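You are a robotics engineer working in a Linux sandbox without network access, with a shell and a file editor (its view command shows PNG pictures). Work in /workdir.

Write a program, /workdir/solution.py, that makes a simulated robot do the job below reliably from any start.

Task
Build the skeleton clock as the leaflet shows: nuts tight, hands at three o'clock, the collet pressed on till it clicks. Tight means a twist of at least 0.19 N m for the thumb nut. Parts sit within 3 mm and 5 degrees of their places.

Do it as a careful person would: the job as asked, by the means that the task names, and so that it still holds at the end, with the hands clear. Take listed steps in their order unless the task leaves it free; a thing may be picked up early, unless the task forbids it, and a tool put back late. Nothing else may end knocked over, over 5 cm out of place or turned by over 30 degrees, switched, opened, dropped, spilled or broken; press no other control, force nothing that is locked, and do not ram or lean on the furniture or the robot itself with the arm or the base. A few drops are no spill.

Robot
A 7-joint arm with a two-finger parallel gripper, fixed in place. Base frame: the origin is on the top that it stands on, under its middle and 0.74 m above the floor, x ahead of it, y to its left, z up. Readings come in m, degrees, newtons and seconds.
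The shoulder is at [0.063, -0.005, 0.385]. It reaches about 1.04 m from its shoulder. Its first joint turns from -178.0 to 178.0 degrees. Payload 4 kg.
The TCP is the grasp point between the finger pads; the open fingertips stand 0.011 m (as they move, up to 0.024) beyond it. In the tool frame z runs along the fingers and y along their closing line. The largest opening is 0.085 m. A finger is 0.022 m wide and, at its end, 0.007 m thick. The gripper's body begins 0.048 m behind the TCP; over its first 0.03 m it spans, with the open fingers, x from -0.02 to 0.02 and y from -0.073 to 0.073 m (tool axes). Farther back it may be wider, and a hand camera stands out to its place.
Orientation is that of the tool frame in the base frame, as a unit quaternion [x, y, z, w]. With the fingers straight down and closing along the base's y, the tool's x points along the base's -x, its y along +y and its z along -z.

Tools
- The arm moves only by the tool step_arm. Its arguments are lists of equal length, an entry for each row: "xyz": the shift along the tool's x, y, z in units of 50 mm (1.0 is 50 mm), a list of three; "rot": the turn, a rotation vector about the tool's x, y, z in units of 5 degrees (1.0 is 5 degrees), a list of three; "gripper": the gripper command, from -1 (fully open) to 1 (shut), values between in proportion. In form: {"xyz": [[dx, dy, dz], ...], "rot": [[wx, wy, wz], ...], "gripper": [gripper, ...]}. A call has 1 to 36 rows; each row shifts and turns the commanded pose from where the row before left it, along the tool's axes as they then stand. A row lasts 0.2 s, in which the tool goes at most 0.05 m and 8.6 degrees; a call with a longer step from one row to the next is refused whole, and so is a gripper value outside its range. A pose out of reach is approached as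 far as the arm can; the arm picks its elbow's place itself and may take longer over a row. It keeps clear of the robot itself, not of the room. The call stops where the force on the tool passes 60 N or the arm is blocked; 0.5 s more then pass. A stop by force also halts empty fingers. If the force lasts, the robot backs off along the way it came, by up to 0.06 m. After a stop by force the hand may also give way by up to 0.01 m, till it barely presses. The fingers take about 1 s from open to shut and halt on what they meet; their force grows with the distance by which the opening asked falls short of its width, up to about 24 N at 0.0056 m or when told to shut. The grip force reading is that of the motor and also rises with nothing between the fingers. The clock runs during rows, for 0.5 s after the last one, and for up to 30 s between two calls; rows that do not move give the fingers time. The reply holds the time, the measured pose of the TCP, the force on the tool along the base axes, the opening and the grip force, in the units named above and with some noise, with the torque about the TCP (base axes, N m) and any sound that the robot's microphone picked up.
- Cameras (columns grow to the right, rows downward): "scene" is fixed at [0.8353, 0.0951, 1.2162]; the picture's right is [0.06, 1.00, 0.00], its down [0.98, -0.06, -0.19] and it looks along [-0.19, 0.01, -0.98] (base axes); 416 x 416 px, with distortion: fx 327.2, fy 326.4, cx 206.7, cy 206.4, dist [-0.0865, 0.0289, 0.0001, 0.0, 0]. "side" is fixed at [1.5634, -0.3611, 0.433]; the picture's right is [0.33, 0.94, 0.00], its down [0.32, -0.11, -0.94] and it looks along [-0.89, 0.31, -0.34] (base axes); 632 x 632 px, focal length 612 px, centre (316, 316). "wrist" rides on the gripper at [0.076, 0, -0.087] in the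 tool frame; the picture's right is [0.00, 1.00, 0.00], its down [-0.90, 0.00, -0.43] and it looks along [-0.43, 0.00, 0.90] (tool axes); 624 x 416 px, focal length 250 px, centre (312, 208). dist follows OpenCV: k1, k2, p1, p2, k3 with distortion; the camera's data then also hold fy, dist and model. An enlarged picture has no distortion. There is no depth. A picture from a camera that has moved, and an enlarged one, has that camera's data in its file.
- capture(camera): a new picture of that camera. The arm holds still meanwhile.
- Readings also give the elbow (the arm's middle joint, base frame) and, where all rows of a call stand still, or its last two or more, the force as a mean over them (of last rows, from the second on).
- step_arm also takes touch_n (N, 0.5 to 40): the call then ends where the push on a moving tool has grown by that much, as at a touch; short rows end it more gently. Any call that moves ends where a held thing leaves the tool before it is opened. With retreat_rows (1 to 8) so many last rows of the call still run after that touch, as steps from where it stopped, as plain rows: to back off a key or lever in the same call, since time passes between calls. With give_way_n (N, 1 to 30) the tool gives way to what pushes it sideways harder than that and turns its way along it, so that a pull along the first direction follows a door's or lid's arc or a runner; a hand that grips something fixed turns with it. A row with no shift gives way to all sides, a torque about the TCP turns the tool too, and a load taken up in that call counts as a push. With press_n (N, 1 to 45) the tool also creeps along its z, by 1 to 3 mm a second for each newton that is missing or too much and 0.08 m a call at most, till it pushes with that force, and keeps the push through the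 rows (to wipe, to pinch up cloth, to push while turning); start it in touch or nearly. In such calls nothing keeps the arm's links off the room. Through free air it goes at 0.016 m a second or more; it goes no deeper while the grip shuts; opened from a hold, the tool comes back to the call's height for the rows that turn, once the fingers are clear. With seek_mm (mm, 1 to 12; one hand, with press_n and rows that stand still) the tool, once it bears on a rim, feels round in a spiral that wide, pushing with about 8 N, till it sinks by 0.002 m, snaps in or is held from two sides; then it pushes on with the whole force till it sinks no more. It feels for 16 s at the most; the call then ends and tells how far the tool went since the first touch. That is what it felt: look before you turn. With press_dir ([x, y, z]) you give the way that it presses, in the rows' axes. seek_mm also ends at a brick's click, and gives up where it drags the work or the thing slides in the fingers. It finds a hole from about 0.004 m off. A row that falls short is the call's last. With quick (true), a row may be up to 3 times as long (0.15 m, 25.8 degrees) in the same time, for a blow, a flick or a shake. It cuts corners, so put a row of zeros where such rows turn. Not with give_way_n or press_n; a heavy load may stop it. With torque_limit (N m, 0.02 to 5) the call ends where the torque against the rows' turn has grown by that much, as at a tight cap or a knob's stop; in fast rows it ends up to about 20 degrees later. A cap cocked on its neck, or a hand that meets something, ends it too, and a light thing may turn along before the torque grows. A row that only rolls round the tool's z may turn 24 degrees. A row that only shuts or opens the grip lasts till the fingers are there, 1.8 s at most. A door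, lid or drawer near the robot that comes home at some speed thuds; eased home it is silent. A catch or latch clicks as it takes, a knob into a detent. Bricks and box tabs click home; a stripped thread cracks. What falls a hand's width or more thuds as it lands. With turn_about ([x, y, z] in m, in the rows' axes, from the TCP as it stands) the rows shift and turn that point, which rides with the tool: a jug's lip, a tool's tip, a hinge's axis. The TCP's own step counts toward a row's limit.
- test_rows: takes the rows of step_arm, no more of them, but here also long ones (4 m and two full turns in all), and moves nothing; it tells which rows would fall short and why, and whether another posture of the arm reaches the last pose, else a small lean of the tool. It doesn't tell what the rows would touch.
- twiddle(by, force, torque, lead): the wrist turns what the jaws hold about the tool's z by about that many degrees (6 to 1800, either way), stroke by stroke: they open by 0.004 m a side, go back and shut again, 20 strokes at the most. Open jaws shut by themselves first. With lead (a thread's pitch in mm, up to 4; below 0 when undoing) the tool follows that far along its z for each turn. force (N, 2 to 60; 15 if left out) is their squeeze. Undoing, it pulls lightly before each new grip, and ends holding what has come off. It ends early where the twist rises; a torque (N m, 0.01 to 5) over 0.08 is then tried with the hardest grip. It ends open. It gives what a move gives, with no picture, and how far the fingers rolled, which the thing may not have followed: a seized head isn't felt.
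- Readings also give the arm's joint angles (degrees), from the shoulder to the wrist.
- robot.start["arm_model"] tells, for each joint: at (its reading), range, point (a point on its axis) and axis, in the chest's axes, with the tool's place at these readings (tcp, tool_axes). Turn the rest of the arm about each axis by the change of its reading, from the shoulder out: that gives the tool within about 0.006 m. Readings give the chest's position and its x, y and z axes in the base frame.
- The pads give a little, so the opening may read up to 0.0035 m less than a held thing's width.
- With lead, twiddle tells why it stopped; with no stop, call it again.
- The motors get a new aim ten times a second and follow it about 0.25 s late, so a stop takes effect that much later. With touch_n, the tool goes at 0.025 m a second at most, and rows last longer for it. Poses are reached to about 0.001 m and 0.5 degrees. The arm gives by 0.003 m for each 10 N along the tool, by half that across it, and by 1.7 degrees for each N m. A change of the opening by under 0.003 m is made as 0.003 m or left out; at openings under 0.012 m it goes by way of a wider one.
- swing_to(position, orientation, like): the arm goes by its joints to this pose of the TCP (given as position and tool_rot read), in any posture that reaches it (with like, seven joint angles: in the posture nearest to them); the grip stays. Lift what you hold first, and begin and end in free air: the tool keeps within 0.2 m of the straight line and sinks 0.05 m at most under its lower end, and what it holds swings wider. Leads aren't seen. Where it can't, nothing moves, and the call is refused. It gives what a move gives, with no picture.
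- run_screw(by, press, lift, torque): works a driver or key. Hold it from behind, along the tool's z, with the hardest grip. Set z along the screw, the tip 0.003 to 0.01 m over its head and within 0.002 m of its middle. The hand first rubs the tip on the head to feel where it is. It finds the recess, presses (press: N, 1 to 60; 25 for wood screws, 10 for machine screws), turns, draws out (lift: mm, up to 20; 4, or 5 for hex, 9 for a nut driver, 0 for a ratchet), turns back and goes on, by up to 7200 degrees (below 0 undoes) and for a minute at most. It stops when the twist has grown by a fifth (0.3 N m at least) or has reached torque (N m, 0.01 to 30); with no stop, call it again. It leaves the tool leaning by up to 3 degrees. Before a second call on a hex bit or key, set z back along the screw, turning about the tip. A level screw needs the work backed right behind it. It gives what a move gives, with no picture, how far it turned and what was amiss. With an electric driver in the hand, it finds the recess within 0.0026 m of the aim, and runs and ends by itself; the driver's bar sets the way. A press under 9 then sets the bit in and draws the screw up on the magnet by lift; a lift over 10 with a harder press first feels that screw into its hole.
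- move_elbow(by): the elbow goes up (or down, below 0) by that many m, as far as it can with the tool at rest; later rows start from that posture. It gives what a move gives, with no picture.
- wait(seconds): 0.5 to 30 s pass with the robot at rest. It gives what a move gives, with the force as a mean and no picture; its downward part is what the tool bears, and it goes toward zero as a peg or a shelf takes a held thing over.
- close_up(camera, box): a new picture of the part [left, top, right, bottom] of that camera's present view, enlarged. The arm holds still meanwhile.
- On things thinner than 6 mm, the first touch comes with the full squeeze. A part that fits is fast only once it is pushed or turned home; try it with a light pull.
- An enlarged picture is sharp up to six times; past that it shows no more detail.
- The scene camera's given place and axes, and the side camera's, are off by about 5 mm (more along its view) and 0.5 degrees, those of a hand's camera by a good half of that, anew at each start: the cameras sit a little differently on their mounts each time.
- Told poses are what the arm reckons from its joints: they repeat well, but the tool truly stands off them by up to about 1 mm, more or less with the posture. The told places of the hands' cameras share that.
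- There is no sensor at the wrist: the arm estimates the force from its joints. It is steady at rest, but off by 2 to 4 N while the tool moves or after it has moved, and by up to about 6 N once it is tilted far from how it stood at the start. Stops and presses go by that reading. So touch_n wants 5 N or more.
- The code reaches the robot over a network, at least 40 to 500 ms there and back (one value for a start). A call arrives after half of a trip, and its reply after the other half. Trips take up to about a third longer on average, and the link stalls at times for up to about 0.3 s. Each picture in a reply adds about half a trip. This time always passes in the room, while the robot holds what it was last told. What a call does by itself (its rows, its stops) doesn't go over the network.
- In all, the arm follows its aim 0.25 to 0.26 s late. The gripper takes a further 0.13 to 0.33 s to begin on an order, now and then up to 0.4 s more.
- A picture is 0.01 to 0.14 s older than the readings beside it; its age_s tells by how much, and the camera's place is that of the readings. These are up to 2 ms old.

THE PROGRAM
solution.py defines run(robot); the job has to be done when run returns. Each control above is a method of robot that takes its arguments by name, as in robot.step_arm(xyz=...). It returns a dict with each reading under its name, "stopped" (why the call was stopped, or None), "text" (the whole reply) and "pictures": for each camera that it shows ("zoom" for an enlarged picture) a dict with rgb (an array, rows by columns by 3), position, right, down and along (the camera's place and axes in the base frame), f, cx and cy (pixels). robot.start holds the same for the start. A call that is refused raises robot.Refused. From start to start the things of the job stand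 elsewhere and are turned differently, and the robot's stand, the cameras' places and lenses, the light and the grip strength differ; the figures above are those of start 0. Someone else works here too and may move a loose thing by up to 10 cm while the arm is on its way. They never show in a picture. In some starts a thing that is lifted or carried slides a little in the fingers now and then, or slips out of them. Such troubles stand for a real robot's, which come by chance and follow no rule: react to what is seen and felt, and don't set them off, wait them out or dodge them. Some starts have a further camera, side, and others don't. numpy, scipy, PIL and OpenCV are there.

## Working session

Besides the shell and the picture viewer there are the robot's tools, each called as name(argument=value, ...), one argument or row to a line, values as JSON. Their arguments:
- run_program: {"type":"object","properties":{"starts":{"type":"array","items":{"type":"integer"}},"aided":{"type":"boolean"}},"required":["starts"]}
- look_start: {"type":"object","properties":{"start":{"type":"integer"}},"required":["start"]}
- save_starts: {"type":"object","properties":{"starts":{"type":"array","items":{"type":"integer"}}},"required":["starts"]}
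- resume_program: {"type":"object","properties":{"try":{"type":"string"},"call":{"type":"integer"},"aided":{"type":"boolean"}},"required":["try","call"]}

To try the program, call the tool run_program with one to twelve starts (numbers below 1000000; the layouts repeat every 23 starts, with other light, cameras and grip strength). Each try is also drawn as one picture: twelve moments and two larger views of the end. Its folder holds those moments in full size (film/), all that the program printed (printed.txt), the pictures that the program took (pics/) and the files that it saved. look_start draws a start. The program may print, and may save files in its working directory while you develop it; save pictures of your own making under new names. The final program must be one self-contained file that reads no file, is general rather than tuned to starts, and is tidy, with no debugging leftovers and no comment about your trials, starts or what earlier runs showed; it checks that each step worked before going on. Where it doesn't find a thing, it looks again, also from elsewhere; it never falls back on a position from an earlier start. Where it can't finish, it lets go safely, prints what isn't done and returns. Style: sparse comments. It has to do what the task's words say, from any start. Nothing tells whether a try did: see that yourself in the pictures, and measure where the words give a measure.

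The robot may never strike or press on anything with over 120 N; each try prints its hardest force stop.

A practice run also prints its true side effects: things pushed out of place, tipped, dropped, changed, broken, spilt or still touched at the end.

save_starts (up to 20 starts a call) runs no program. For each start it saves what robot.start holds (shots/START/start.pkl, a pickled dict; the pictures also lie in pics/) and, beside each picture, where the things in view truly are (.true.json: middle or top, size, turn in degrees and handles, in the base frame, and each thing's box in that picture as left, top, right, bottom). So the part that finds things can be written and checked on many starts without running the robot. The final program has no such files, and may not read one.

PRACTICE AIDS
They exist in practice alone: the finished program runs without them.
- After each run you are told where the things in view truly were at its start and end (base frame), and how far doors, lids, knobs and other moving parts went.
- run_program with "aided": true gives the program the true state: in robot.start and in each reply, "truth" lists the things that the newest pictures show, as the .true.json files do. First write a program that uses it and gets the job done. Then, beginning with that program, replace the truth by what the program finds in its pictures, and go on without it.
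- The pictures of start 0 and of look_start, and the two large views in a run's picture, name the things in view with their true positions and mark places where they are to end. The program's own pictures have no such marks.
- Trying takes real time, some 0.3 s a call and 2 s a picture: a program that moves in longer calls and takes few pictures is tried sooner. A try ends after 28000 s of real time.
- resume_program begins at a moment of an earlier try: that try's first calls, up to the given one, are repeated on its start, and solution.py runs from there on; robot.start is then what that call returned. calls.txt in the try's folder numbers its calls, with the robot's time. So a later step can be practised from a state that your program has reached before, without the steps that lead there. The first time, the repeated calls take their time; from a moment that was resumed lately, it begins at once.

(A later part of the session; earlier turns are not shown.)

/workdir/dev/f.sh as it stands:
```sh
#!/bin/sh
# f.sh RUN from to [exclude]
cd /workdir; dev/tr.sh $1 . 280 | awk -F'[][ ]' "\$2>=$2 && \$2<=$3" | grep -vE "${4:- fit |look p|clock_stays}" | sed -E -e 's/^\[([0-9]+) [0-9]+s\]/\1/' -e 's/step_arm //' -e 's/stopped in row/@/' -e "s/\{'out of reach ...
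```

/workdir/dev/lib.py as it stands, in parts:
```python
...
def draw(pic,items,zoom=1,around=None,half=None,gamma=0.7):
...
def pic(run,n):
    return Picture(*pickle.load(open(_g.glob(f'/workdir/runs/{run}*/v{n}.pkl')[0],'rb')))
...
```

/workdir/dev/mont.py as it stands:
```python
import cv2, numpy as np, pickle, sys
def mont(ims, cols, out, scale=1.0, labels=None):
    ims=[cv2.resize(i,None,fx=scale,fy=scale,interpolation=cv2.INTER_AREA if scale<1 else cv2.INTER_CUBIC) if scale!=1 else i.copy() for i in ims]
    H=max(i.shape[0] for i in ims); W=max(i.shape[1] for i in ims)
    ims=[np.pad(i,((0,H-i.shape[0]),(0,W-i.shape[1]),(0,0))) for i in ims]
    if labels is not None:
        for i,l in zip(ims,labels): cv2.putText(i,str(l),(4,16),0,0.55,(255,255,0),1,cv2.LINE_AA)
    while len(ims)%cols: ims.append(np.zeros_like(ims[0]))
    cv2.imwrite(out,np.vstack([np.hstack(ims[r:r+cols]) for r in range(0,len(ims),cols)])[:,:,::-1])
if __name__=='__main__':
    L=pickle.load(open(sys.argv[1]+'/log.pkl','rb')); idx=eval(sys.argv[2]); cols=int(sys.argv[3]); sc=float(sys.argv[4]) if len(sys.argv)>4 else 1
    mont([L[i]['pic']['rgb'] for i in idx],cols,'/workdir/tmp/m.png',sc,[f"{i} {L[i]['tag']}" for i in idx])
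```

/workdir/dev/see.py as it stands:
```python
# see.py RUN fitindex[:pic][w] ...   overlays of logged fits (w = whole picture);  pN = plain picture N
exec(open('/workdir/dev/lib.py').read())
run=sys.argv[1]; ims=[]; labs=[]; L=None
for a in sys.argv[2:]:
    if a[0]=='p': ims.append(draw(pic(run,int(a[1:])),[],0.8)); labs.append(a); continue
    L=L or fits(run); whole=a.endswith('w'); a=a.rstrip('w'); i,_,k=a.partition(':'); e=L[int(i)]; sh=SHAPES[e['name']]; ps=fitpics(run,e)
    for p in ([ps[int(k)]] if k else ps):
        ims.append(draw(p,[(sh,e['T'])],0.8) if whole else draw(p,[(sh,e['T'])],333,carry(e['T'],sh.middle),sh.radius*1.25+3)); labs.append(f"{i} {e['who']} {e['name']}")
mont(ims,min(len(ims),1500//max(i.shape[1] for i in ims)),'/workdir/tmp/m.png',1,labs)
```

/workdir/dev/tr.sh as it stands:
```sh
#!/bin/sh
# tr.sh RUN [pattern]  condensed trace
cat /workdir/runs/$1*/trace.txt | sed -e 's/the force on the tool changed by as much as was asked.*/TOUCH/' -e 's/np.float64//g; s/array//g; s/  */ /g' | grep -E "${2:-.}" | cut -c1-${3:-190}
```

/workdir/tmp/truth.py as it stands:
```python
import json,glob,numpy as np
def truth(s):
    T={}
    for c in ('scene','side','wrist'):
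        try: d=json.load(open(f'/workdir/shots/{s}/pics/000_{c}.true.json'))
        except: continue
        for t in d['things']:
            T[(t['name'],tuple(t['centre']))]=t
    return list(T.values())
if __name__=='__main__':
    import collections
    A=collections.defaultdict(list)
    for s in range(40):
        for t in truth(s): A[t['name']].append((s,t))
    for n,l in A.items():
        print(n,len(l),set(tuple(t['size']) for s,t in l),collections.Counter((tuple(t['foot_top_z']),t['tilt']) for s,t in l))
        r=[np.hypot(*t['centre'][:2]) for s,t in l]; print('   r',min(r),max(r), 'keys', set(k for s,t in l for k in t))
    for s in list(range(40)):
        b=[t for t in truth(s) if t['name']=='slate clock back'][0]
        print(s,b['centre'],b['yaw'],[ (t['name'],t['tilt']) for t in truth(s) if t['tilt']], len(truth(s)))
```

```bash
cd /workdir; dev/f.sh 028_start28 169 190 'look p|clock_stays' 150; python3 dev/see.py 028_start28 p171 p173 p175 p177 2>&1 | tail -1; ls runs/028_start28*/v1[78]*.pkl
```

```text
169 fit confirm brass gear #336 [490.7 -66.2 15.9] yaw 18.4 lean 0.2 moved [ 0.2 -0.1 -0. ] 0.2 score 0.91
169 fit confirm brass gear #337 [490.5 -66.1 15.6] yaw 18.4 lean 0.1 moved [ 0. -0.2 -0. ] 0.2 score 0.90
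169 fit confirm brass gear #338 [491.2 -66.5 19. ] yaw 18.9 lean 1.1 moved [ 0.7 -0.6 -0.2] 1.2 score 0.86
169 fit confirm brass gear #339 [490.6 -66.1 22.6] yaw 21.8 lean 0.5 moved [ 0. -0.2 -0. ] 3.5 score 0.38
169 confirm brass gear OK [0. 0.4 0.3] yaw 165.0 lean 0.1
169 STEP escape gear cpu 143
170 12 [ 704.6 -142.7 130.3] F [-1.2 0.2 -1. ] w 60.7 [ -9 64 8 52 -8 66 -20] 
171 fit upright_near escape gear #340 [753.3 -84.3 -0. ] yaw 51.2 lean 0.0 moved [ 0.4 0.2 -0. ] 1.3 score 0.57
171 fit upright_near bell #341 [764.2 -76.5 -0. ] yaw -0.0 lean 0.0 moved [ 0.2 0.3 -0. ] 0.0 score 0.21
171 identified 0s escape gear [753.3 -84.3 -0. ] lean 0 0.57 1
171 grasp 1.4s cost 4.9 [ -6.9 698.4 60.2 -15. 0. -0. ] -> [ -9. 469.4 75.9 14.1 0. 0. ] hold at [ 0. 0. -4.5] 
172 8 [753.1 -84. 96.6] F [-1.5 0.7 -1.9] w 31.7 [ -5 72 6 37 -6 71 -13] 
173 fit triangulate escape gear #342 [746.8 -72.5 -2.5] yaw 53.2 lean 4.1 moved [-2.2 1.9 -2.5] 4.5 score -0.17 -0.72
173 fit triangulate escape gear #343 [746.9 -72.1 -2.7] yaw 51.1 lean 0.0 moved [ 0.1 0.3 -0.2] 2.2 score -0.17 -0.68
173 SETBACK the views of the escape gear disagree
173 STEP escape gear cpu 145
174 8 [ 727.2 -166.3 131.4] F [-2. 1.3 -0.2] w 60.7 [-13 68 3 41 -3 71 8] 
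175 fit upright_near escape gear #344 [744.2 -57.4 -0. ] yaw 8.6 lean 0.0 moved [-1.3 0.3 0. ] 5.6 score -0.16
175 fit upright_near bell #345 [ 772.7 -106.6 -0. ] yaw -0.0 lean 0.0 moved [-0.5 -0.3 0. ] 0.0 score -0.06
175 fit fallen_near escape gear #346 [759. -43.9 28.7] yaw 28.2 lean 105.1 moved [ 4.3 -4.5 0.1] 3.7 score 0.05
175 fit fallen_near escape gear #347 [759.5 -44.2 29.2] yaw 64.1 lean 106.4 moved [ 0.4 -0.4 0.5] 18.2 score -0.01
175 fit fallen_near escape gear #348 [762. -95. 31.3] yaw 49.0 lean 110.9 moved [ 1.5 2.9 -3.4] 14.2 score -0.04
175 fit fallen_near escape gear #349 [763.8 -93.4 31.4] yaw 130.9 lean 111.1 moved [1.8 1.5 0.1] 23.0 score -0.04
175 fit fallen_near escape gear #350 [731. -42.2 32. ] yaw 44.8 lean 113.6 moved [1.6 4.1 3.3] 15.1 score 0.22
175 fit fallen_near escape gear #351 [730.5 -41.7 32.7] yaw 29.6 lean 115.5 moved [-0.5 0.5 0.7] 18.3 score 0.25
175 fit fallen_near escape gear #352 [732.9 -64.3 2.3] yaw 2.3 lean 28.0 moved [-0.3 0.4 -0.4] 3.3 score -0.17
175 fit fallen_near escape gear #353 [733. -64.4 2.3] yaw 9.8 lean 28.4 moved [ 0. -0.1 0.1] 0.7 score -0.16
175 fit fallen_near escape gear #354 [757.3 -38.1 23.8] yaw 8.0 lean 97.6 moved [ 6.8 -2.3 3.1] 19.4 score 0.12
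175 fit fallen_near escape gear #355 [757.9 -38.4 24.4] yaw 61.7 lean 99.0 moved [ 0.6 -0.3 0.6] 9.3 score 0.12
175 fit fallen_near escape gear #356 [728.9 -52. 3.2] yaw 65.3 lean 32.2 moved [-0.4 3.2 0.5] 4.8 score -0.13
175 fit fallen_near escape gear #357 [728.1 -50.8 3.4] yaw 68.0 lean 33.4 moved [-0.8 1.2 0.3] 2.2 score -0.10
175 fit fallen_near bell #358 [749.6 -46.6 26.2] yaw 0.6 lean 124.8 moved [2. 0.8 1. ] 4.9 score 0.23
175 fit fallen_near bell #359 [749.9 -46.6 26.2] yaw -1.1 lean 124.9 moved [ 0.4 -0. 0. ] 0.9 score 0.21
175 fit fallen_near bell #360 [744.8 -44.4 25.5] yaw -15.3 lean 142.5 moved [1.6 2.4 1.2] 9.4 score 0.29
175 fit fallen_near bell #361 [745.3 -44.4 25.9] yaw -13.2 lean 145.3 moved [0.4 0. 0.4] 2.9 score 0.32
175 fit fallen_near bell #362 [739.2 -45.1 24.8] yaw -19.7 lean 138.3 moved [-1.7 3.1 0.6] 8.5 score 0.31
175 fit fallen_near bell #363 [738.8 -44.6 24.8] yaw -24.0 lean 137.9 moved [-0.4 0.6 -0.1] 1.7 score 0.31
175 fit fallen_near bell #364 [756.2 -51.5 24.2] yaw -6.7 lean 134.7 moved [ 3.1 2.1 -0.1] 2.8 score 0.10
175 fit fallen_near bell #365 [756.5 -51.3 24.3] yaw -6.0 lean 134.9 moved [0.3 0.2 0. ] 0.4 score 0.12
175 fit fallen_near bell #366 [744.4 -52.2 25.6] yaw 2.5 lean 122.0 moved [-0.4 -0.1 0.4] 2.4 score 0.15
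175 fit fallen_near bell #367 [744.3 -52.1 25.7] yaw 3.5 lean 122.7 moved [-0.1 0. 0.1] 0.9 score 0.15
175 fit fallen_near bell #368 [746.8 -56.9 27.4] yaw -3.4 lean 150.7 moved [-0.1 0.5 0.1] 1.1 score 0.00
175 fit fallen_near bell #369 [747.1 -56.7 27.3] yaw -0.2 lean 150.1 moved [ 0.3 0.2 -0.1] 1.0 score 0.01
175 SETBACK the escape gear is not where it was
176 7 [ 727.7 -166.4 190. ] F [-1.7 2.3 -1.1] w 60.7 [-13 65 3 37 -3 78 8] 
177 fit fallen_near escape gear #370 [665.3 -94.8 41.8] yaw 34.2 lean 120.3 moved [-0.2 -3.5 0.1] 1.2 score 0.23
177 fit fallen_near escape gear #371 [665.3 -95.4 42.2] yaw 91.4 lean 121.6 moved [-0.1 -0.6 0.4] 4.5 score 0.22
177 fit fallen_near escape gear #372 [723.7 -92. 13. ] yaw -6.3 lean 63.3 moved [ 3.4 -3.6 1.2] 7.5 score -0.08
177 fit fallen_near escape gear #373 [724. -92.2 13.1] yaw 35.0 lean 63.3 moved [ 0.4 -0.3 0. ] 2.2 score -0.14
177 fit fallen_near escape gear #374 [657.1 -85.3 27.4] yaw 6.5 lean 89.4 moved [ 1.3 -0.2 -0.2] 5.2 score 0.01
177 fit fallen_near escape gear #375 [656.7 -85.7 28.2] yaw 24.3 lean 91.3 moved [-0.3 -0.4 0.8] 2.3 score 0.03
177 fit fallen_near escape gear #376 [666.4 -95.1 45.3] yaw -0.7 lean 134.8 moved [-0.6 -0.3 -0. ] 0.7 score -0.02
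177 fit fallen_near escape gear #377 [666.1 -95.5 45.3] yaw 41.5 lean 135.0 moved [-0.3 -0.4 0.1] 2.2 score 0.03
177 fit fallen_near escape gear #378 [666.4 -88.4 45.5] yaw 51.1 lean 135.7 moved [-0. -0.8 0.2] 10.3 score 0.02
177 fit fallen_near escape gear #379 [666.1 -88.7 45.4] yaw 79.5 lean 135.3 moved [-0.4 -0.4 -0.1] 4.7 score 0.06
177 fit fallen_near escape gear #380 [675.3 -98.1 52.6] yaw 58.3 lean 156.6 moved [-4. -2.1 -1.1] 10.2 score -0.13
177 fit fallen_near escape gear #381 [674.1 -98.2 52.2] yaw 60.0 lean 154.1 moved [-1.2 -0.2 -0.4] 3.8 score -0.10
177 fit fallen_near escape gear #382 [909. -49.3 27.6] yaw 34.2 lean 89.8 moved [ 2.4 1.2 -0.1] 2.3 score 0.35
177 fit fallen_near escape gear #383 [909.2 -49. 27.7] yaw 82.8 lean 90.0 moved [0.2 0.3 0.1] 0.7 score 0.40
177 fit fallen_near escape gear #384 [858.6 -38.5 27.9] yaw 42.8 lean 90.5 moved [-2. -1.6 0.2] 10.9 score 0.29
177 fit fallen_near escape gear #385 [859.1 -38.2 28.3] yaw 75.7 lean 91.5 moved [0.5 0.3 0.4] 4.0 score 0.38
177 fit fallen_near escape gear #386 [890. -57.7 40.6] yaw -6.1 lean 117.1 moved [ 4. 0.1 -1. ] 4.5 score 0.34
177 fit fallen_near escape gear #387 [890.3 -56.6 39.9] yaw 50.6 lean 115.2 moved [ 0.4 1.1 -0.7] 2.0 score 0.45
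177 fit fallen_near escape gear #388 [877.3 -44.6 37.4] yaw 42.7 lean 108.6 moved [-1.7 6.8 -4.3] 13.2 score -0.08
177 fit fallen_near escape gear #389 [878.7 -44.2 37.4] yaw 82.7 lean 108.6 moved [ 1.4 0.4 -0. ] 2.5 score -0.08
177 fit fallen_near escape gear #390 [845. -54.2 34.6] yaw 2.4 lean 102.3 moved [-0.9 -0.3 -1.1] 3.4 score 0.23
177 fit fallen_near escape gear #391 [844.5 -54.2 34.4] yaw 64.1 lean 102.0 moved [-0.6 -0. -0.1] 3.2 score 0.23
177 fit fallen_near escape gear #392 [838.6 -88. 12.9] yaw 13.0 lean 52.1 moved [-0.6 -2.3 2.2] 20.8 score 0.08
177 fit fallen_near escape gear #393 [838. -87.8 13. ] yaw 58.4 lean 52.3 moved [-0.6 0.1 0.1] 6.2 score 0.11
177 fit fallen_near escape gear #394 [665.4 -90.5 41.4] yaw -0.1 lean 119.2 moved [ 0.5 0.2 -0.3] 7.1 score 0.17
177 fit fallen_near escape gear #395 [665.4 -91.5 41.5] yaw 10.4 lean 119.4 moved [ 0. -1. 0.1] 10.9 score 0.22
177 fit fallen_near escape gear #396 [704.2 -67.9 21.3] yaw -1.7 lean 80.5 moved [-0.4 -2.4 2.2] 5.9 score 0.04
177 fit fallen_near escape gear #397 [704.2 -67.8 21.4] yaw -1.7 lean 80.9 moved [-0. 0. 0.1] 0.4 score -0.01
177 fit fallen_near escape gear #398 [699.7 -65.1 25. ] yaw 10.0 lean 83.5 moved [ 1.7 -4.7 -2.7] 12.7 score -0.04
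177 fit fallen_near escape gear #399 [702. -66.2 23.9] yaw 77.4 lean 80.7 moved [ 2.2 -1.1 -1.1] 4.6 score 0.04
177 fit fallen_near escape gear #400 [665.7 -97.6 44.6] yaw 11.1 lean 132.7 moved [-0.4 -1.7 -0.7] 7.4 score -0.01
177 fit fallen_near escape gear #401 [665.5 -97.4 44.6] yaw 53.1 lean 132.7 moved [-0.2 0.2 0. ] 3.0 score 0.03
177 fit fallen_near escape gear #402 [723.8 -95. 13. ] yaw -6.5 lean 63.1 moved [ 2.7 -4.7 1.1] 7.9 score -0.10
177 fit fallen_near escape gear #403 [724.9 -96.3 13.6] yaw 8.3 lean 64.8 moved [ 1.1 -1.3 0.6] 4.7 score -0.22
177 fit fallen_near escape gear #404 [656.7 -85.2 28.1] yaw 34.3 lean 91.0 moved [-0.4 -1.7 0.4] 2.5 score 0.03
177 fit fallen_near escape gear #405 [656.7 -85.8 28.2] yaw 95.9 lean 91.3 moved [-0. -0.6 0.1] 1.2 score 0.03
177 fit fallen_near escape gear #406 [706.9 18.3 33.5] yaw 38.5 lean 99.7 moved [-1.7 -0.9 -2.1] 7.4 score 0.34
177 fit fallen_near escape gear #407 [706.8 18.6 33.4] yaw 107.3 lean 99.3 moved [-0.2 0.3 -0.2] 0.6 score 0.32
177 fit fallen_near escape gear #408 [725.4 0.7 43.4] yaw 72.0 lean 125.2 moved [ 0.4 -1.8 1.8] 7.6 score 0.14
177 fit fallen_near escape gear #409 [725.7 0.3 43.3] yaw 142.2 lean 124.7 moved [ 0.3 -0.4 -0.2] 2.6 score 0.14
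177 fit fallen_near escape gear #410 [713.8 12. 39.5] yaw 26.2 lean 114.1 moved [ 4. -5.5 -2.1] 6.6 score 0.21
177 fit fallen_near escape gear #411 [713.7 11.8 38.7] yaw 64.8 lean 111.8 moved [-0.1 -0.2 -0.9] 6.0 score 0.26
177 fit fallen_near escape gear #412 [718.9 13.4 25. ] yaw 76.0 lean 83.3 moved [-2.3 -1.2 -2.7] 11.0 score 0.13
177 fit fallen_near escape gear #413 [719. 13.1 24.7] yaw 148.0 lean 82.8 moved [ 0.1 -0.3 -0.2] 3.7 score 0.11
177 fit fallen_near escape gear #414 [725.6 -0.9 46.3] yaw 23.7 lean 138.6 moved [-1.3 -2.7 1. ] 4.8 score 0.20
177 fit fallen_near escape gear #415 [725.3 -0.6 46.5] yaw 22.0 lean 139.1 moved [-0.3 0.3 0.1] 3.6 score 0.19
177 fit fallen_near escape gear #416 [726.4 -2.3 47.4] yaw 100.9 lean 138.4 moved [-0. 3.7 -2.8] 16.1 score 0.17
177 fit fallen_near escape gear #417 [726.1 -1.8 47.4] yaw 163.0 lean 138.1 moved [-0.3 0.5 -0.1] 2.8 score 0.18
177 fit fallen_near escape gear #418 [840.3 -96.9 13.5] yaw 66.9 lean 64.3 moved [ 0.6 -1.2 1.6] 5.3 score 0.45
177 fit fallen_near escape gear #419 [839.5 -96.5 13.5] yaw 130.6 lean 64.5 moved [-0.8 0.4 0.1] 0.9 score 0.45
177 fit fallen_near escape gear #420 [868.2 -44.4 40.2] yaw 62.1 lean 116.1 moved [ 1.1 1.2 -1.4] 4.1 score 0.30
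177 fit fallen_near escape gear #421 [868.5 -42.8 39.8] yaw 108.9 lean 115.0 moved [ 0.3 1.6 -0.4] 1.8 score 0.42
177 fit fallen_near escape gear #422 [856. -82.1 22.1] yaw 31.8 lean 76.2 moved [-0.5 1.2 -5.6] 13.8 score 0.06
177 fit fallen_near escape gear #423 [856. -82.1 22. ] yaw 47.7 lean 76.1 moved [ 0. 0. -0.] 0.2 score 0.07
177 fit fallen_near escape gear #424 [844.6 -54.6 34.8] yaw -14.5 lean 102.8 moved [ 1.4 2.3 -0.9] 11.7 score 0.23
177 fit fallen_near escape gear #425 [844.4 -54.4 34.4] yaw -14.1 lean 101.8 moved [-0.2 0.2 -0.4] 1.4 score 0.25
177 fit fallen_near escape gear #426 [846.4 -56.5 28.1] yaw -5.0 lean 91.1 moved [1.7 3.8 0.5] 4.6 score 0.19
177 fit fallen_near escape gear #427 [846.4 -56.7 28. ] yaw 49.6 lean 90.8 moved [-0.1 -0.2 -0.1] 2.2 score 0.19
177 fit fallen_near escape gear #428 [890.9 -62. 39.2] yaw 35.8 lean 114.1 moved [4.4 1. 3.5] 9.7 score 0.33
177 fit fallen_near escape gear #429 [890.9 -59.7 39.4] yaw 108.8 lean 114.8 moved [0. 2.3 0.3] 5.6 score 0.41
177 fit fallen_near escape gear #430 [835.7 -93.6 13.5] yaw -0.0 lean 64.6 moved [-0.6 -0.8 1.7] 5.4 score 0.50
177 fit fallen_near escape gear #431 [835.1 -93.3 13.6] yaw 46.4 lean 64.7 moved [-0.6 0.3 0.1] 1.3 score 0.51
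177 fit fallen_near escape gear #432 [868.5 -45.3 40.1] yaw 28.9 lean 115.7 moved [ 1.5 0.8 -1.6] 6.8 score 0.29
177 fit fallen_near escape gear #433 [868.4 -45.4 39.8] yaw 70.0 lean 114.9 moved [-0.1 -0. -0.3] 4.0 score 0.29
177 fit fallen_near escape gear #434 [858.5 -80.2 19.8] yaw -1.5 lean 76.8 moved [1.5 1.1 0.7] 2.6 score 0.06
177 fit fallen_near escape gear #435 [859.3 -79.9 20.5] yaw 44.3 lean 78.7 moved [0.8 0.3 0.7] 4.9 score 0.15
177 fit fallen_near escape gear #436 [838.9 -67.9 28.1] yaw 28.7 lean 91.0 moved [-0.4 2.2 0.4] 3.4 score 0.30
177 fit fallen_near escape gear #437 [838.9 -69.1 27.2] yaw 96.2 lean 88.8 moved [ 0. -1.2 -0.9] 4.2 score 0.35
177 fit fallen_near escape gear #438 [844.6 -54.7 34.8] yaw -14.3 lean 102.8 moved [ 0.8 2.7 -0.9] 11.7 score 0.23
177 fit fallen_near escape gear #439 [844.4 -54.5 34.5] yaw -14.1 lean 102.0 moved [-0.3 0.2 -0.3] 1.0 score 0.22
177 fit fallen_near escape gear #440 [838.7 -98.7 18.9] yaw 6.0 lean 74.6 moved [ 1.9 2.5 -0.2] 6.4 score 0.12
177 fit fallen_near escape gear #441 [838.3 -98.3 19. ] yaw 9.4 lean 74.8 moved [-0.4 0.4 0.1] 4.2 score 0.11
177 discover 24s fallen MISSING ['escape gear']
178 28 [ 196.6 -197.4 449.3] F [-0.8 0.6 -1.4] w 60.7 [-22 -12 27 108 5 83 -8] 
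187 overview p187
187 discover 3s tray:1.04 
187 discover 2s anchor:0.98 
187 fit fallen_near escape gear #442 [ 69.6 -449.9 8.5] yaw 0.0 lean 16.3 moved [-1.2 -0.1 0.1] 1.3 score 0.42
187 fit fallen_near escape gear #443 [ 67.9 -450.6 8.7] yaw 68.4 lean 17.3 moved [-1.6 -0.7 0.1] 2.5 score 0.43
187 fit fallen_near escape gear #444 [ 78.8 -456.5 10.3] yaw 62.5 lean 43.3 moved [ 1.5 1.9 -0.5] 4.4 score 0.71
187 fit fallen_near escape gear #445 [ 78.9 -457.2 9.3] yaw 73.4 lean 39.5 moved [ 0.1 -0.7 -1. ] 4.8 score 0.64
187 fit fallen_near escape gear #446 [ 86.9 -456.7 16.7] yaw 27.7 lean 69.1 moved [ 0.5 -2.5 -2.3] 8.4 score 0.79
187 fit fallen_near escape gear #447 [ 86.8 -456.7 16.6] yaw 59.4 lean 68.7 moved [-0.1 -0. -0.2] 0.6 score 0.82
187 fit fallen_near escape gear #448 [ 79.9 -460. 8.5] yaw 31.0 lean 23.8 moved [-3.2 -0.6 -1.1] 8.1 score 0.38
187 fit fallen_near escape gear #449 [ 79.6 -460. 8.2] yaw 87.0 lean 21.7 moved [-0.3 0.1 -0.3] 2.2 score 0.41
187 fit fallen_near escape gear #450 [ 74.9 -518.8 37. ] yaw 44.4 lean 108.4 moved [ 0.7 -14.9 1.3] 9.8 score 0.53
187 fit fallen_near escape gear #451 [ 76.1 -519.9 37. ] yaw 79.8 lean 108.5 moved [ 1.1 -1.1 0. ] 2.4 score 0.44
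187 fit fallen_near escape gear #452 [ 94.7 -460.1 40.2] yaw -3.5 lean 115.9 moved [-1.1 0.8 -1.5] 4.6 score 0.23
187 fit fallen_near escape gear #453 [ 94.6 -460.3 40.1] yaw 32.6 lean 115.7 moved [-0.1 -0.2 -0.1] 0.2 score 0.27
187 fit fallen_near escape gear #454 [674.5 -91.1 46.1] yaw 30.8 lean 137.7 moved [0.1 1.6 0.8] 3.7 score 0.37
187 fit fallen_near escape gear #455 [674.9 -91.5 46.3] yaw 32.9 lean 138.3 moved [ 0.4 -0.4 0.2] 4.6 score 0.40
187 fit fallen_near escape gear #456 [675.5 -89.6 34.1] yaw 61.2 lean 101.2 moved [ 1.1 0.2 -1.5] 6.2 score 0.17
187 fit fallen_near escape gear #457 [675.5 -89.7 34.5] yaw 73.7 lean 102.1 moved [ 0. -0.1 0.3] 6.7 score 0.19
187 fit fallen_near escape gear #458 [683.9 -95. 53.6] yaw 143.9 lean 163.7 moved [-0.3 -4. -0.1] 11.1 score 0.09
187 fit fallen_near escape gear #459 [684.3 -95.2 53.6] yaw -141.5 lean 164.0 moved [ 0.4 -0.2 0. ] 1.3 score 0.09
187 fit fallen_near escape gear #460 [711.6 -94.9 10.3] yaw 29.1 lean 32.9 moved [ 0.6 -0.2 0.6] 4.1 score 0.08
187 fit fallen_near escape gear #461 [710.5 -95.8 9.9] yaw 92.5 lean 31.3 moved [-1. -0.9 -0.4] 2.1 score 0.07
187 fit fallen_near escape gear #462 [671.8 -79.7 12. ] yaw 29.8 lean 60.6 moved [-1.7 -0.2 0.2] 6.5 score 0.19
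187 fit fallen_near escape gear #463 [671.7 -79.9 11.5] yaw 30.3 lean 59.0 moved [-0.1 -0.2 -0.5] 1.6 score 0.21
187 fit fallen_near escape gear #464 [ 697.8 -104.4 9.7] yaw 10.9 lean 41.2 moved [-0.8 2.8 -1.1] 11.5 score 0.13
187 fit fallen_near escape gear #465 [ 697.5 -104.1 9.5] yaw 16.3 lean 40.3 moved [-0.2 0.4 -0.3] 2.7 score 0.15
187 fit fallen_near escape gear #466 [ 285.8 -138.5 14.5] yaw 1.5 lean 67.1 moved [1.9 3.5 2.6] 7.4 score 0.36
187 fit fallen_near escape gear #467 [ 285.3 -137. 13.6] yaw 55.3 lean 64.9 moved [-0.5 1.5 -0.8] 8.5 score 0.33
187 fit fallen_near escape gear #468 [ 313.6 -160.6 25.5] yaw 0.1 lean 84.6 moved [ 0.1 -0.9 -2.2] 5.4 score 0.29
187 fit fallen_near escape gear #469 [ 312.9 -161.1 25.7] yaw 41.0 lean 85.1 moved [-0.7 -0.5 0.2] 0.9 score 0.24
187 fit fallen_near escape gear #470 [ 282.6 -123. 28.5] yaw -9.8 lean 92.1 moved [ 5.5 -6.2 0.8] 10.0 score 0.16
187 fit fallen_near escape gear #471 [ 283.8 -123.6 29.5] yaw -8.6 lean 94.4 moved [ 1.1 -0.6 1. ] 3.1 score 0.19
187 fit fallen_near escape gear #472 [ 291.8 -142.6 31.7] yaw 21.7 lean 99.7 moved [2.9 4.8 4. ] 18.0 score 0.21
187 fit fallen_near escape gear #473 [ 291.7 -142.2 32.2] yaw 85.7 lean 101.0 moved [-0.2 0.4 0.5] 7.3 score 0.20
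187 fit fallen_near escape gear #474 [ 261.1 -197.7 28.8] yaw 1.0 lean 92.7 moved [-1.8 3.1 1.1] 2.8 score 0.25
187 fit fallen_near escape gear #475 [ 260.5 -198.5 29.7] yaw 2.4 lean 94.9 moved [-0.7 -0.8 0.9] 2.4 score 0.25
187 fit fallen_near escape gear #476 [ 268.8 -155.3 20.6] yaw 21.6 lean 78.9 moved [-2.2 -1.1 1.6] 10.3 score 0.26
187 fit fallen_near escape gear #477 [ 268.6 -155.2 20.8] yaw 21.8 lean 79.5 moved [-0.3 0.1 0.2] 8.8 score 0.25
187 fit fallen_near escape gear #478 [ 320.9 -260. 30.6] yaw 1.6 lean 97.2 moved [-1. -1. 3.] 7.3 score 0.30
187 fit fallen_near escape gear #479 [ 321.1 -259.4 30. ] yaw 69.7 lean 95.5 moved [ 0.3 0.6 -0.7] 1.7 score 0.35
187 fit fallen_near escape gear #480 [ 370.1 -219.5 25.7] yaw 2.8 lean 85.1 moved [-1.2 -3. -2. ] 5.6 score 0.23
187 fit fallen_near escape gear #481 [ 370.1 -219.7 25.5] yaw 59.0 lean 84.7 moved [-0. -0.3 -0.1] 0.5 score 0.22
187 fit fallen_near escape gear #482 [ 367.7 -250.7 35.2] yaw 56.2 lean 103.9 moved [-2. 1.6 -0.4] 6.3 score 0.21
187 fit fallen_near escape gear #483 [ 367.9 -250.5 35.1] yaw 123.1 lean 103.6 moved [ 0.2 0.2 -0.1] 1.2 score 0.18
187 fit fallen_near escape gear #484 [ 410.8 -270.5 19.1] yaw 2.2 lean 74.9 moved [-4.9 3.2 -0. ] 3.7 score 0.06
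187 fit fallen_near escape gear #485 [ 410.4 -269.7 19.3] yaw 3.7 lean 75.5 moved [-0.4 0.8 0.2] 1.4 score 0.01
187 fit fallen_near escape gear #486 [ 412. -289. 18.6] yaw -12.6 lean 73.8 moved [-6.5 -9.1 -0.5] 15.8 score 0.22
187 fit fallen_near escape gear #487 [ 411.3 -290.1 18.2] yaw 41.2 lean 72.7 moved [-0.8 -1.1 -0.4] 2.5 score 0.23
187 fit fallen_near escape gear #488 [ 375.7 -220.8 28.7] yaw 24.6 lean 92.6 moved [ 3.1 -6.1 1.1] 7.8 score 0.03
187 fit fallen_near escape gear #489 [ 375.1 -221. 29.3] yaw 70.7 lean 93.8 moved [-0.6 -0.3 0.5] 3.0 score -0.00
187 fit fallen_near escape gear #490 [ 417.9 -523. 18.4] yaw 54.1 lean 73.3 moved [ 1.1 0.2 -0.7] 8.8 score 0.21
187 fit fallen_near escape gear #491 [ 417.6 -522.8 17.5] yaw 93.0 lean 71.0 moved [-0.3 0.2 -0.9] 11.3 score 0.16
187 fit fallen_near escape gear #492 [ 375.9 -478.1 36.5] yaw -7.8 lean 107.2 moved [-0.1 0.6 0.8] 8.2 score -0.12
187 fit fallen_near escape gear #493 [ 375.7 -478.9 37.3] yaw 21.0 lean 109.3 moved [-0.3 -0.8 0.8] 2.2 score -0.12
187 fit fallen_near escape gear #494 [ 381.2 -522.9 18.9] yaw 27.8 lean 74.9 moved [ 1.5 -3.8 -0.1] 11.6 score -0.05
187 fit fallen_near escape gear #495 [ 381.2 -523.3 18.5] yaw 16.0 lean 73.8 moved [-0. -0.4 -0.4] 12.1 score -0.06
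187 fit fallen_near escape gear #496 [ 396. -547.6 30.3] yaw 69.9 lean 96.3 moved [ 0.2 -3.4 2.6] 7.5 score -0.27
187 fit fallen_near escape gear #497 [ 396.1 -547.6 30.5] yaw 119.1 lean 97.0 moved [0.1 0.1 0.3] 1.2 score -0.26
187 fit fallen_near escape gear #498 [ 391.5 -500.5 10.7] yaw 12.6 lean 44.7 moved [ 5.5 6.5 -0.1] 18.2 score -0.01
187 fit fallen_near escape gear #499 [ 393.2 -500.4 10.3] yaw 78.6 lean 43.2 moved [ 1.7 0.1 -0.4] 3.2 score 0.01
187 fit fallen_near escape gear #500 [ 410.6 -529.5 22.8] yaw 10.7 lean 78.0 moved [-1.8 2.5 -4.9] 19.0 score -0.23
187 fit fallen_near escape gear #501 [ 409.5 -530.5 23.1] yaw 50.6 lean 78.7 moved [-1.1 -1.1 0.3] 0.8 score -0.26
187 fit fallen_near escape gear #502 [ 222.6 -158.4 34.6] yaw -8.0 lean 102.5 moved [ 3.7 1.1 -1. ] 7.1 score 0.28
187 fit fallen_near escape gear #503 [ 222.4 -158.9 34.3] yaw 3.4 lean 101.7 moved [-0.2 -0.4 -0.3] 13.3 score 0.29
187 fit fallen_near escape gear #504 [ 237.7 -251.1 14.5] yaw 4.1 lean 67.2 moved [ 0.5 -1.5 2.7] 8.0 score 0.21
187 fit fallen_near escape gear #505 [ 236.3 -251.5 14.8] yaw 49.5 lean 68.1 moved [-1.4 -0.4 0.3] 3.4 score 0.20
187 fit fallen_near escape gear #506 [ 279.2 -229.2 32. ] yaw 71.6 lean 100.6 moved [0.8 0.7 4.3] 13.9 score 0.09
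187 fit fallen_near escape gear #507 [ 279.5 -229. 32.6] yaw 118.5 lean 102.1 moved [0.3 0.2 0.6] 5.1 score 0.10
187 fit fallen_near escape gear #508 [ 286.9 -222.5 37.8] yaw 66.9 lean 110.5 moved [0.2 2.2 2.2] 9.3 score 0.06
187 fit fallen_near escape gear #509 [ 287. -221.9 37.4] yaw 104.9 lean 109.4 moved [ 0.1 0.7 -0.4] 4.2 score 0.08
187 fit fallen_near escape gear #510 [ 238.5 -250.8 16.4] yaw -9.8 lean 68.1 moved [-4.6 -6. -2.7] 15.9 score 0.17
187 fit fallen_near escape gear #511 [ 237.9 -251.4 16.6] yaw 4.1 lean 68.7 moved [-0.6 -0.6 0.2] 2.4 score 0.18
187 fit fallen_near escape gear #512 [ 204.8 -256.6 30. ] yaw 38.1 lean 95.8 moved [-0.2 -2. 2.4] 10.5 score 0.07
187 fit fallen_near escape gear #513 [ 204.8 -256.6 29.5] yaw 42.5 lean 94.5 moved [-0. -0.1 -0.5] 1.3 score 0.07
187 discover 18s fallen escape gear:0.26/138@674,-91 
188 28 [ 624.5 -147.5 128.7] F [-0.7 1.5 0.1] w 60.7 [ -6 54 16 76 -16 52 -12] 
189 fit refresh tray #514 [731.9 153.3 -0. ] yaw 44.9 lean 0.0 moved [ 2.5 -2. -0. ] 0.4 score 1.10
189 fit upright_near escape gear #515 [676.4 -92.4 -0. ] yaw 46.1 lean 0.0 moved [-0.2 0. -0. ] 3.3 score -0.11
189 fit upright_near bell #516 [681.5 -81.2 0. ] yaw 0.0 lean 0.0 moved [ 0. -0.7 0. ] 0.0 score 0.11
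189 fit fallen_near escape gear #517 [660.4 -89.7 39.7] yaw -9.4 lean 139.8 moved [ 1.6 -1. 1.3] 13.5 score 0.26
189 fit fallen_near escape gear #518 [660.9 -90.7 40.2] yaw 55.3 lean 141.9 moved [ 0.5 -1. 0.5] 3.6 score 0.28
189 fit fallen_near escape gear #519 [663.9 -94.6 43.2] yaw 50.3 lean 150.1 moved [-0.1 -1.4 0. ] 8.4 score 0.05
189 fit fallen_near escape gear #520 [663.8 -95.5 43. ] yaw 64.2 lean 149.1 moved [-0.1 -1. -0.2] 1.5 score 0.02
189 fit fallen_near escape gear #521 [658.2 -74.7 11.4] yaw 1.1 lean 73.2 moved [ 0.1 -0.7 -0.7] 2.6 score 0.07
189 fit fallen_near escape gear #522 [658.3 -75. 11.1] yaw 32.0 lean 72.4 moved [ 0.1 -0.2 -0.3] 1.2 score 0.12
189 fit fallen_near escape gear #523 [ 675.4 -120.4 7.1] yaw 68.7 lean 66.0 moved [ 2.1 -3.8 2.2] 7.5 score -0.02
189 fit fallen_near escape gear #524 [ 676.7 -120.9 6.8] yaw 135.3 lean 65.2 moved [ 1.3 -0.4 -0.3] 9.2 score -0.03
189 fit fallen_near escape gear #525 [691.2 -62.3 22.3] yaw 32.4 lean 94.0 moved [-0.5 0.3 1.6] 4.3 score 0.10
189 fit fallen_near escape gear #526 [691.4 -62.8 21.8] yaw 101.0 lean 92.7 moved [ 0.1 -0.6 -0.5] 5.5 score 0.11
189 fit fallen_near escape gear #527 [664.2 -66.5 6.6] yaw 24.1 lean 65.0 moved [2.1 3.4 1.8] 8.6 score 0.02
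189 fit fallen_near escape gear #528 [665. -66.8 6.4] yaw 22.2 lean 64.5 moved [ 0.8 -0.3 -0.2] 1.9 score 0.04
189 fit fallen_near bell #529 [676.2 -93.9 24.1] yaw -4.0 lean 115.0 moved [-0.3 2.2 -1.1] 5.6 score 0.11
189 fit fallen_near bell #530 [676.3 -93.9 23.9] yaw -2.8 lean 114.1 moved [ 0.1 0. -0.2] 1.1 score 0.10
189 fit fallen_near bell #531 [680. -94.6 26.6] yaw 16.6 lean 144.8 moved [ 1.5 0.2 -0.7] 7.1 score 0.13
189 fit fallen_near bell #532 [680. -94.6 26.4] yaw 18.4 lean 143.5 moved [ 0. -0. -0.2] 1.5 score 0.12
189 fit fallen_near bell #533 [681.2 -94.8 22.7] yaw -3.4 lean 126.3 moved [-0.2 -0.1 -1.6] 8.8 score 0.09
189 fit fallen_near bell #534 [681. -95.3 22.5] yaw -0.6 lean 125.8 moved [-0.2 -0.5 -0.1] 1.5 score 0.09
189 fit fallen_near bell #535 [678.3 -82.5 6.3] yaw -0.1 lean 17.3 moved [1. 0.5 0.2] 2.5 score 0.12
189 fit fallen_near bell #536 [677.5 -81.1 6.5] yaw -0.3 lean 18.9 moved [-0.8 1.3 0.1] 1.9 score 0.14
189 fit fallen_near bell #537 [708. -55.5 25.5] yaw 3.2 lean 121.4 moved [ 0.5 -0.8 0.3] 2.3 score 0.36
189 fit fallen_near bell #538 [708.6 -56.2 25.5] yaw 3.2 lean 121.4 moved [ 0.5 -0.7 -0. ] 0.0 score 0.37
189 fit fallen_near bell #539 [672.2 -83.1 24.1] yaw 2.2 lean 133.9 moved [ 0.8 0.6 -0.2] 1.5 score 0.18
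189 fit fallen_near bell #540 [672.1 -83. 24.2] yaw 1.4 lean 134.4 moved [-0.2 0.1 0.1] 0.6 score 0.20
189 SETBACK the escape gear is not where it was
190 13 [ 417.7 -326.4 132.2] F [-0.5 1. -0.1] w 60.7 [-32 44 17 99 -18 40 6] 
runs/028_start28/v17.pkl
runs/028_start28/v171.pkl
runs/028_start28/v173.pkl
runs/028_start28/v175.pkl
runs/028_start28/v177.pkl
runs/028_start28/v187.pkl
runs/028_start28/v189.pkl
```

View /workdir/tmp/m.png

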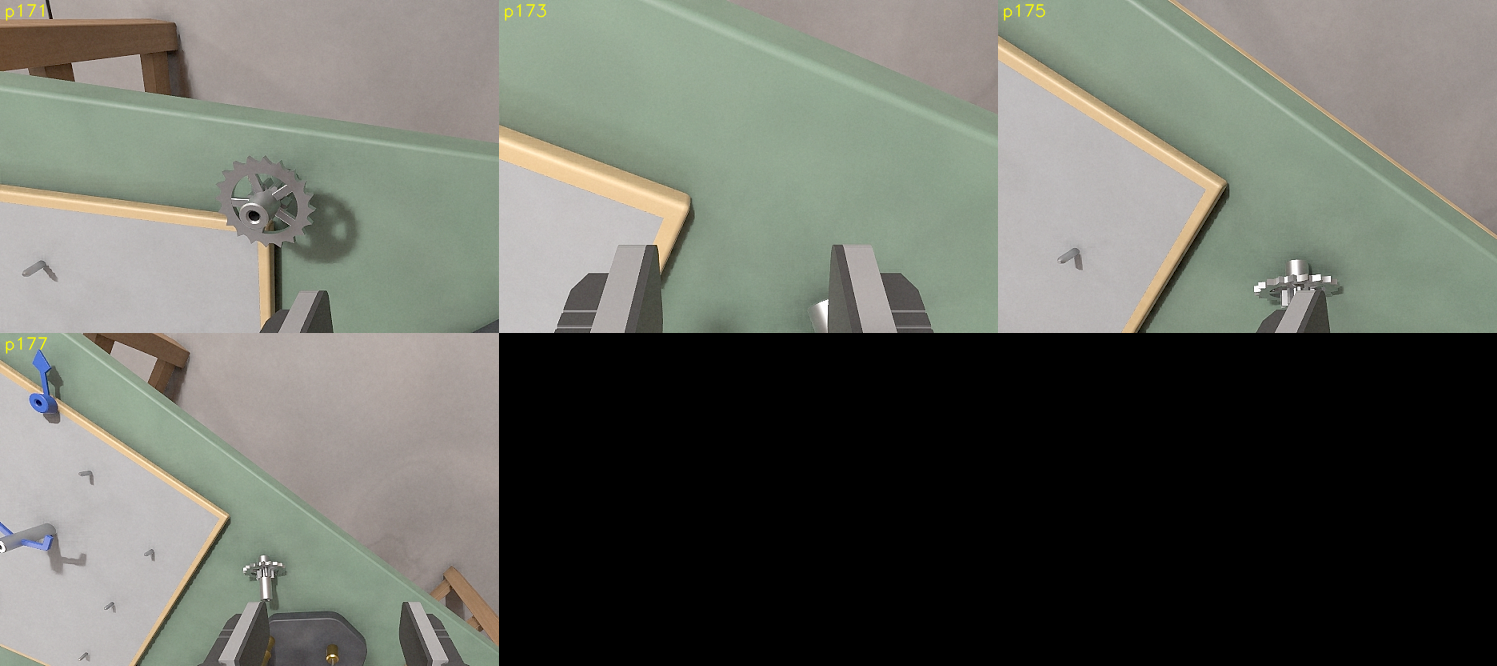

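```bash
cd /workdir; cat > tmp/q1.py <<'E'
exec(open('/workdir/dev/lib.py').read())
run='028_start28'
ims=[draw(pic(run,n),[],400,np.array([676,-87,20]),60) for n in (177,187,189)]
mont(ims,3,'/workdir/tmp/m2.png',1,['177','187','189'])
E
python3 tmp/q1.py
```

```text
(no output)
```

View /workdir/tmp/m2.png

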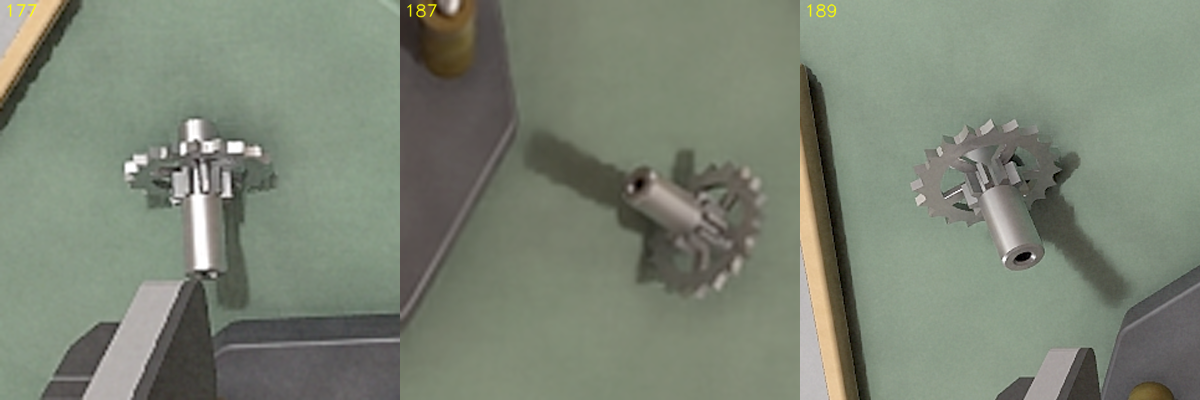

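```bash
cd /workdir; python3 dev/see.py 028_start28 518 455 371 340; cat > tmp/q1.py <<'E'
exec(open('/workdir/dev/lib.py').read())
run='028_start28'
im=draw(pic(run,189),[],900,np.array([676,-87,20]),34)
cv2.imwrite('/workdir/tmp/m2.png',im[...,::-1])
E
python3 tmp/q1.py
```

```text
(no output)
```

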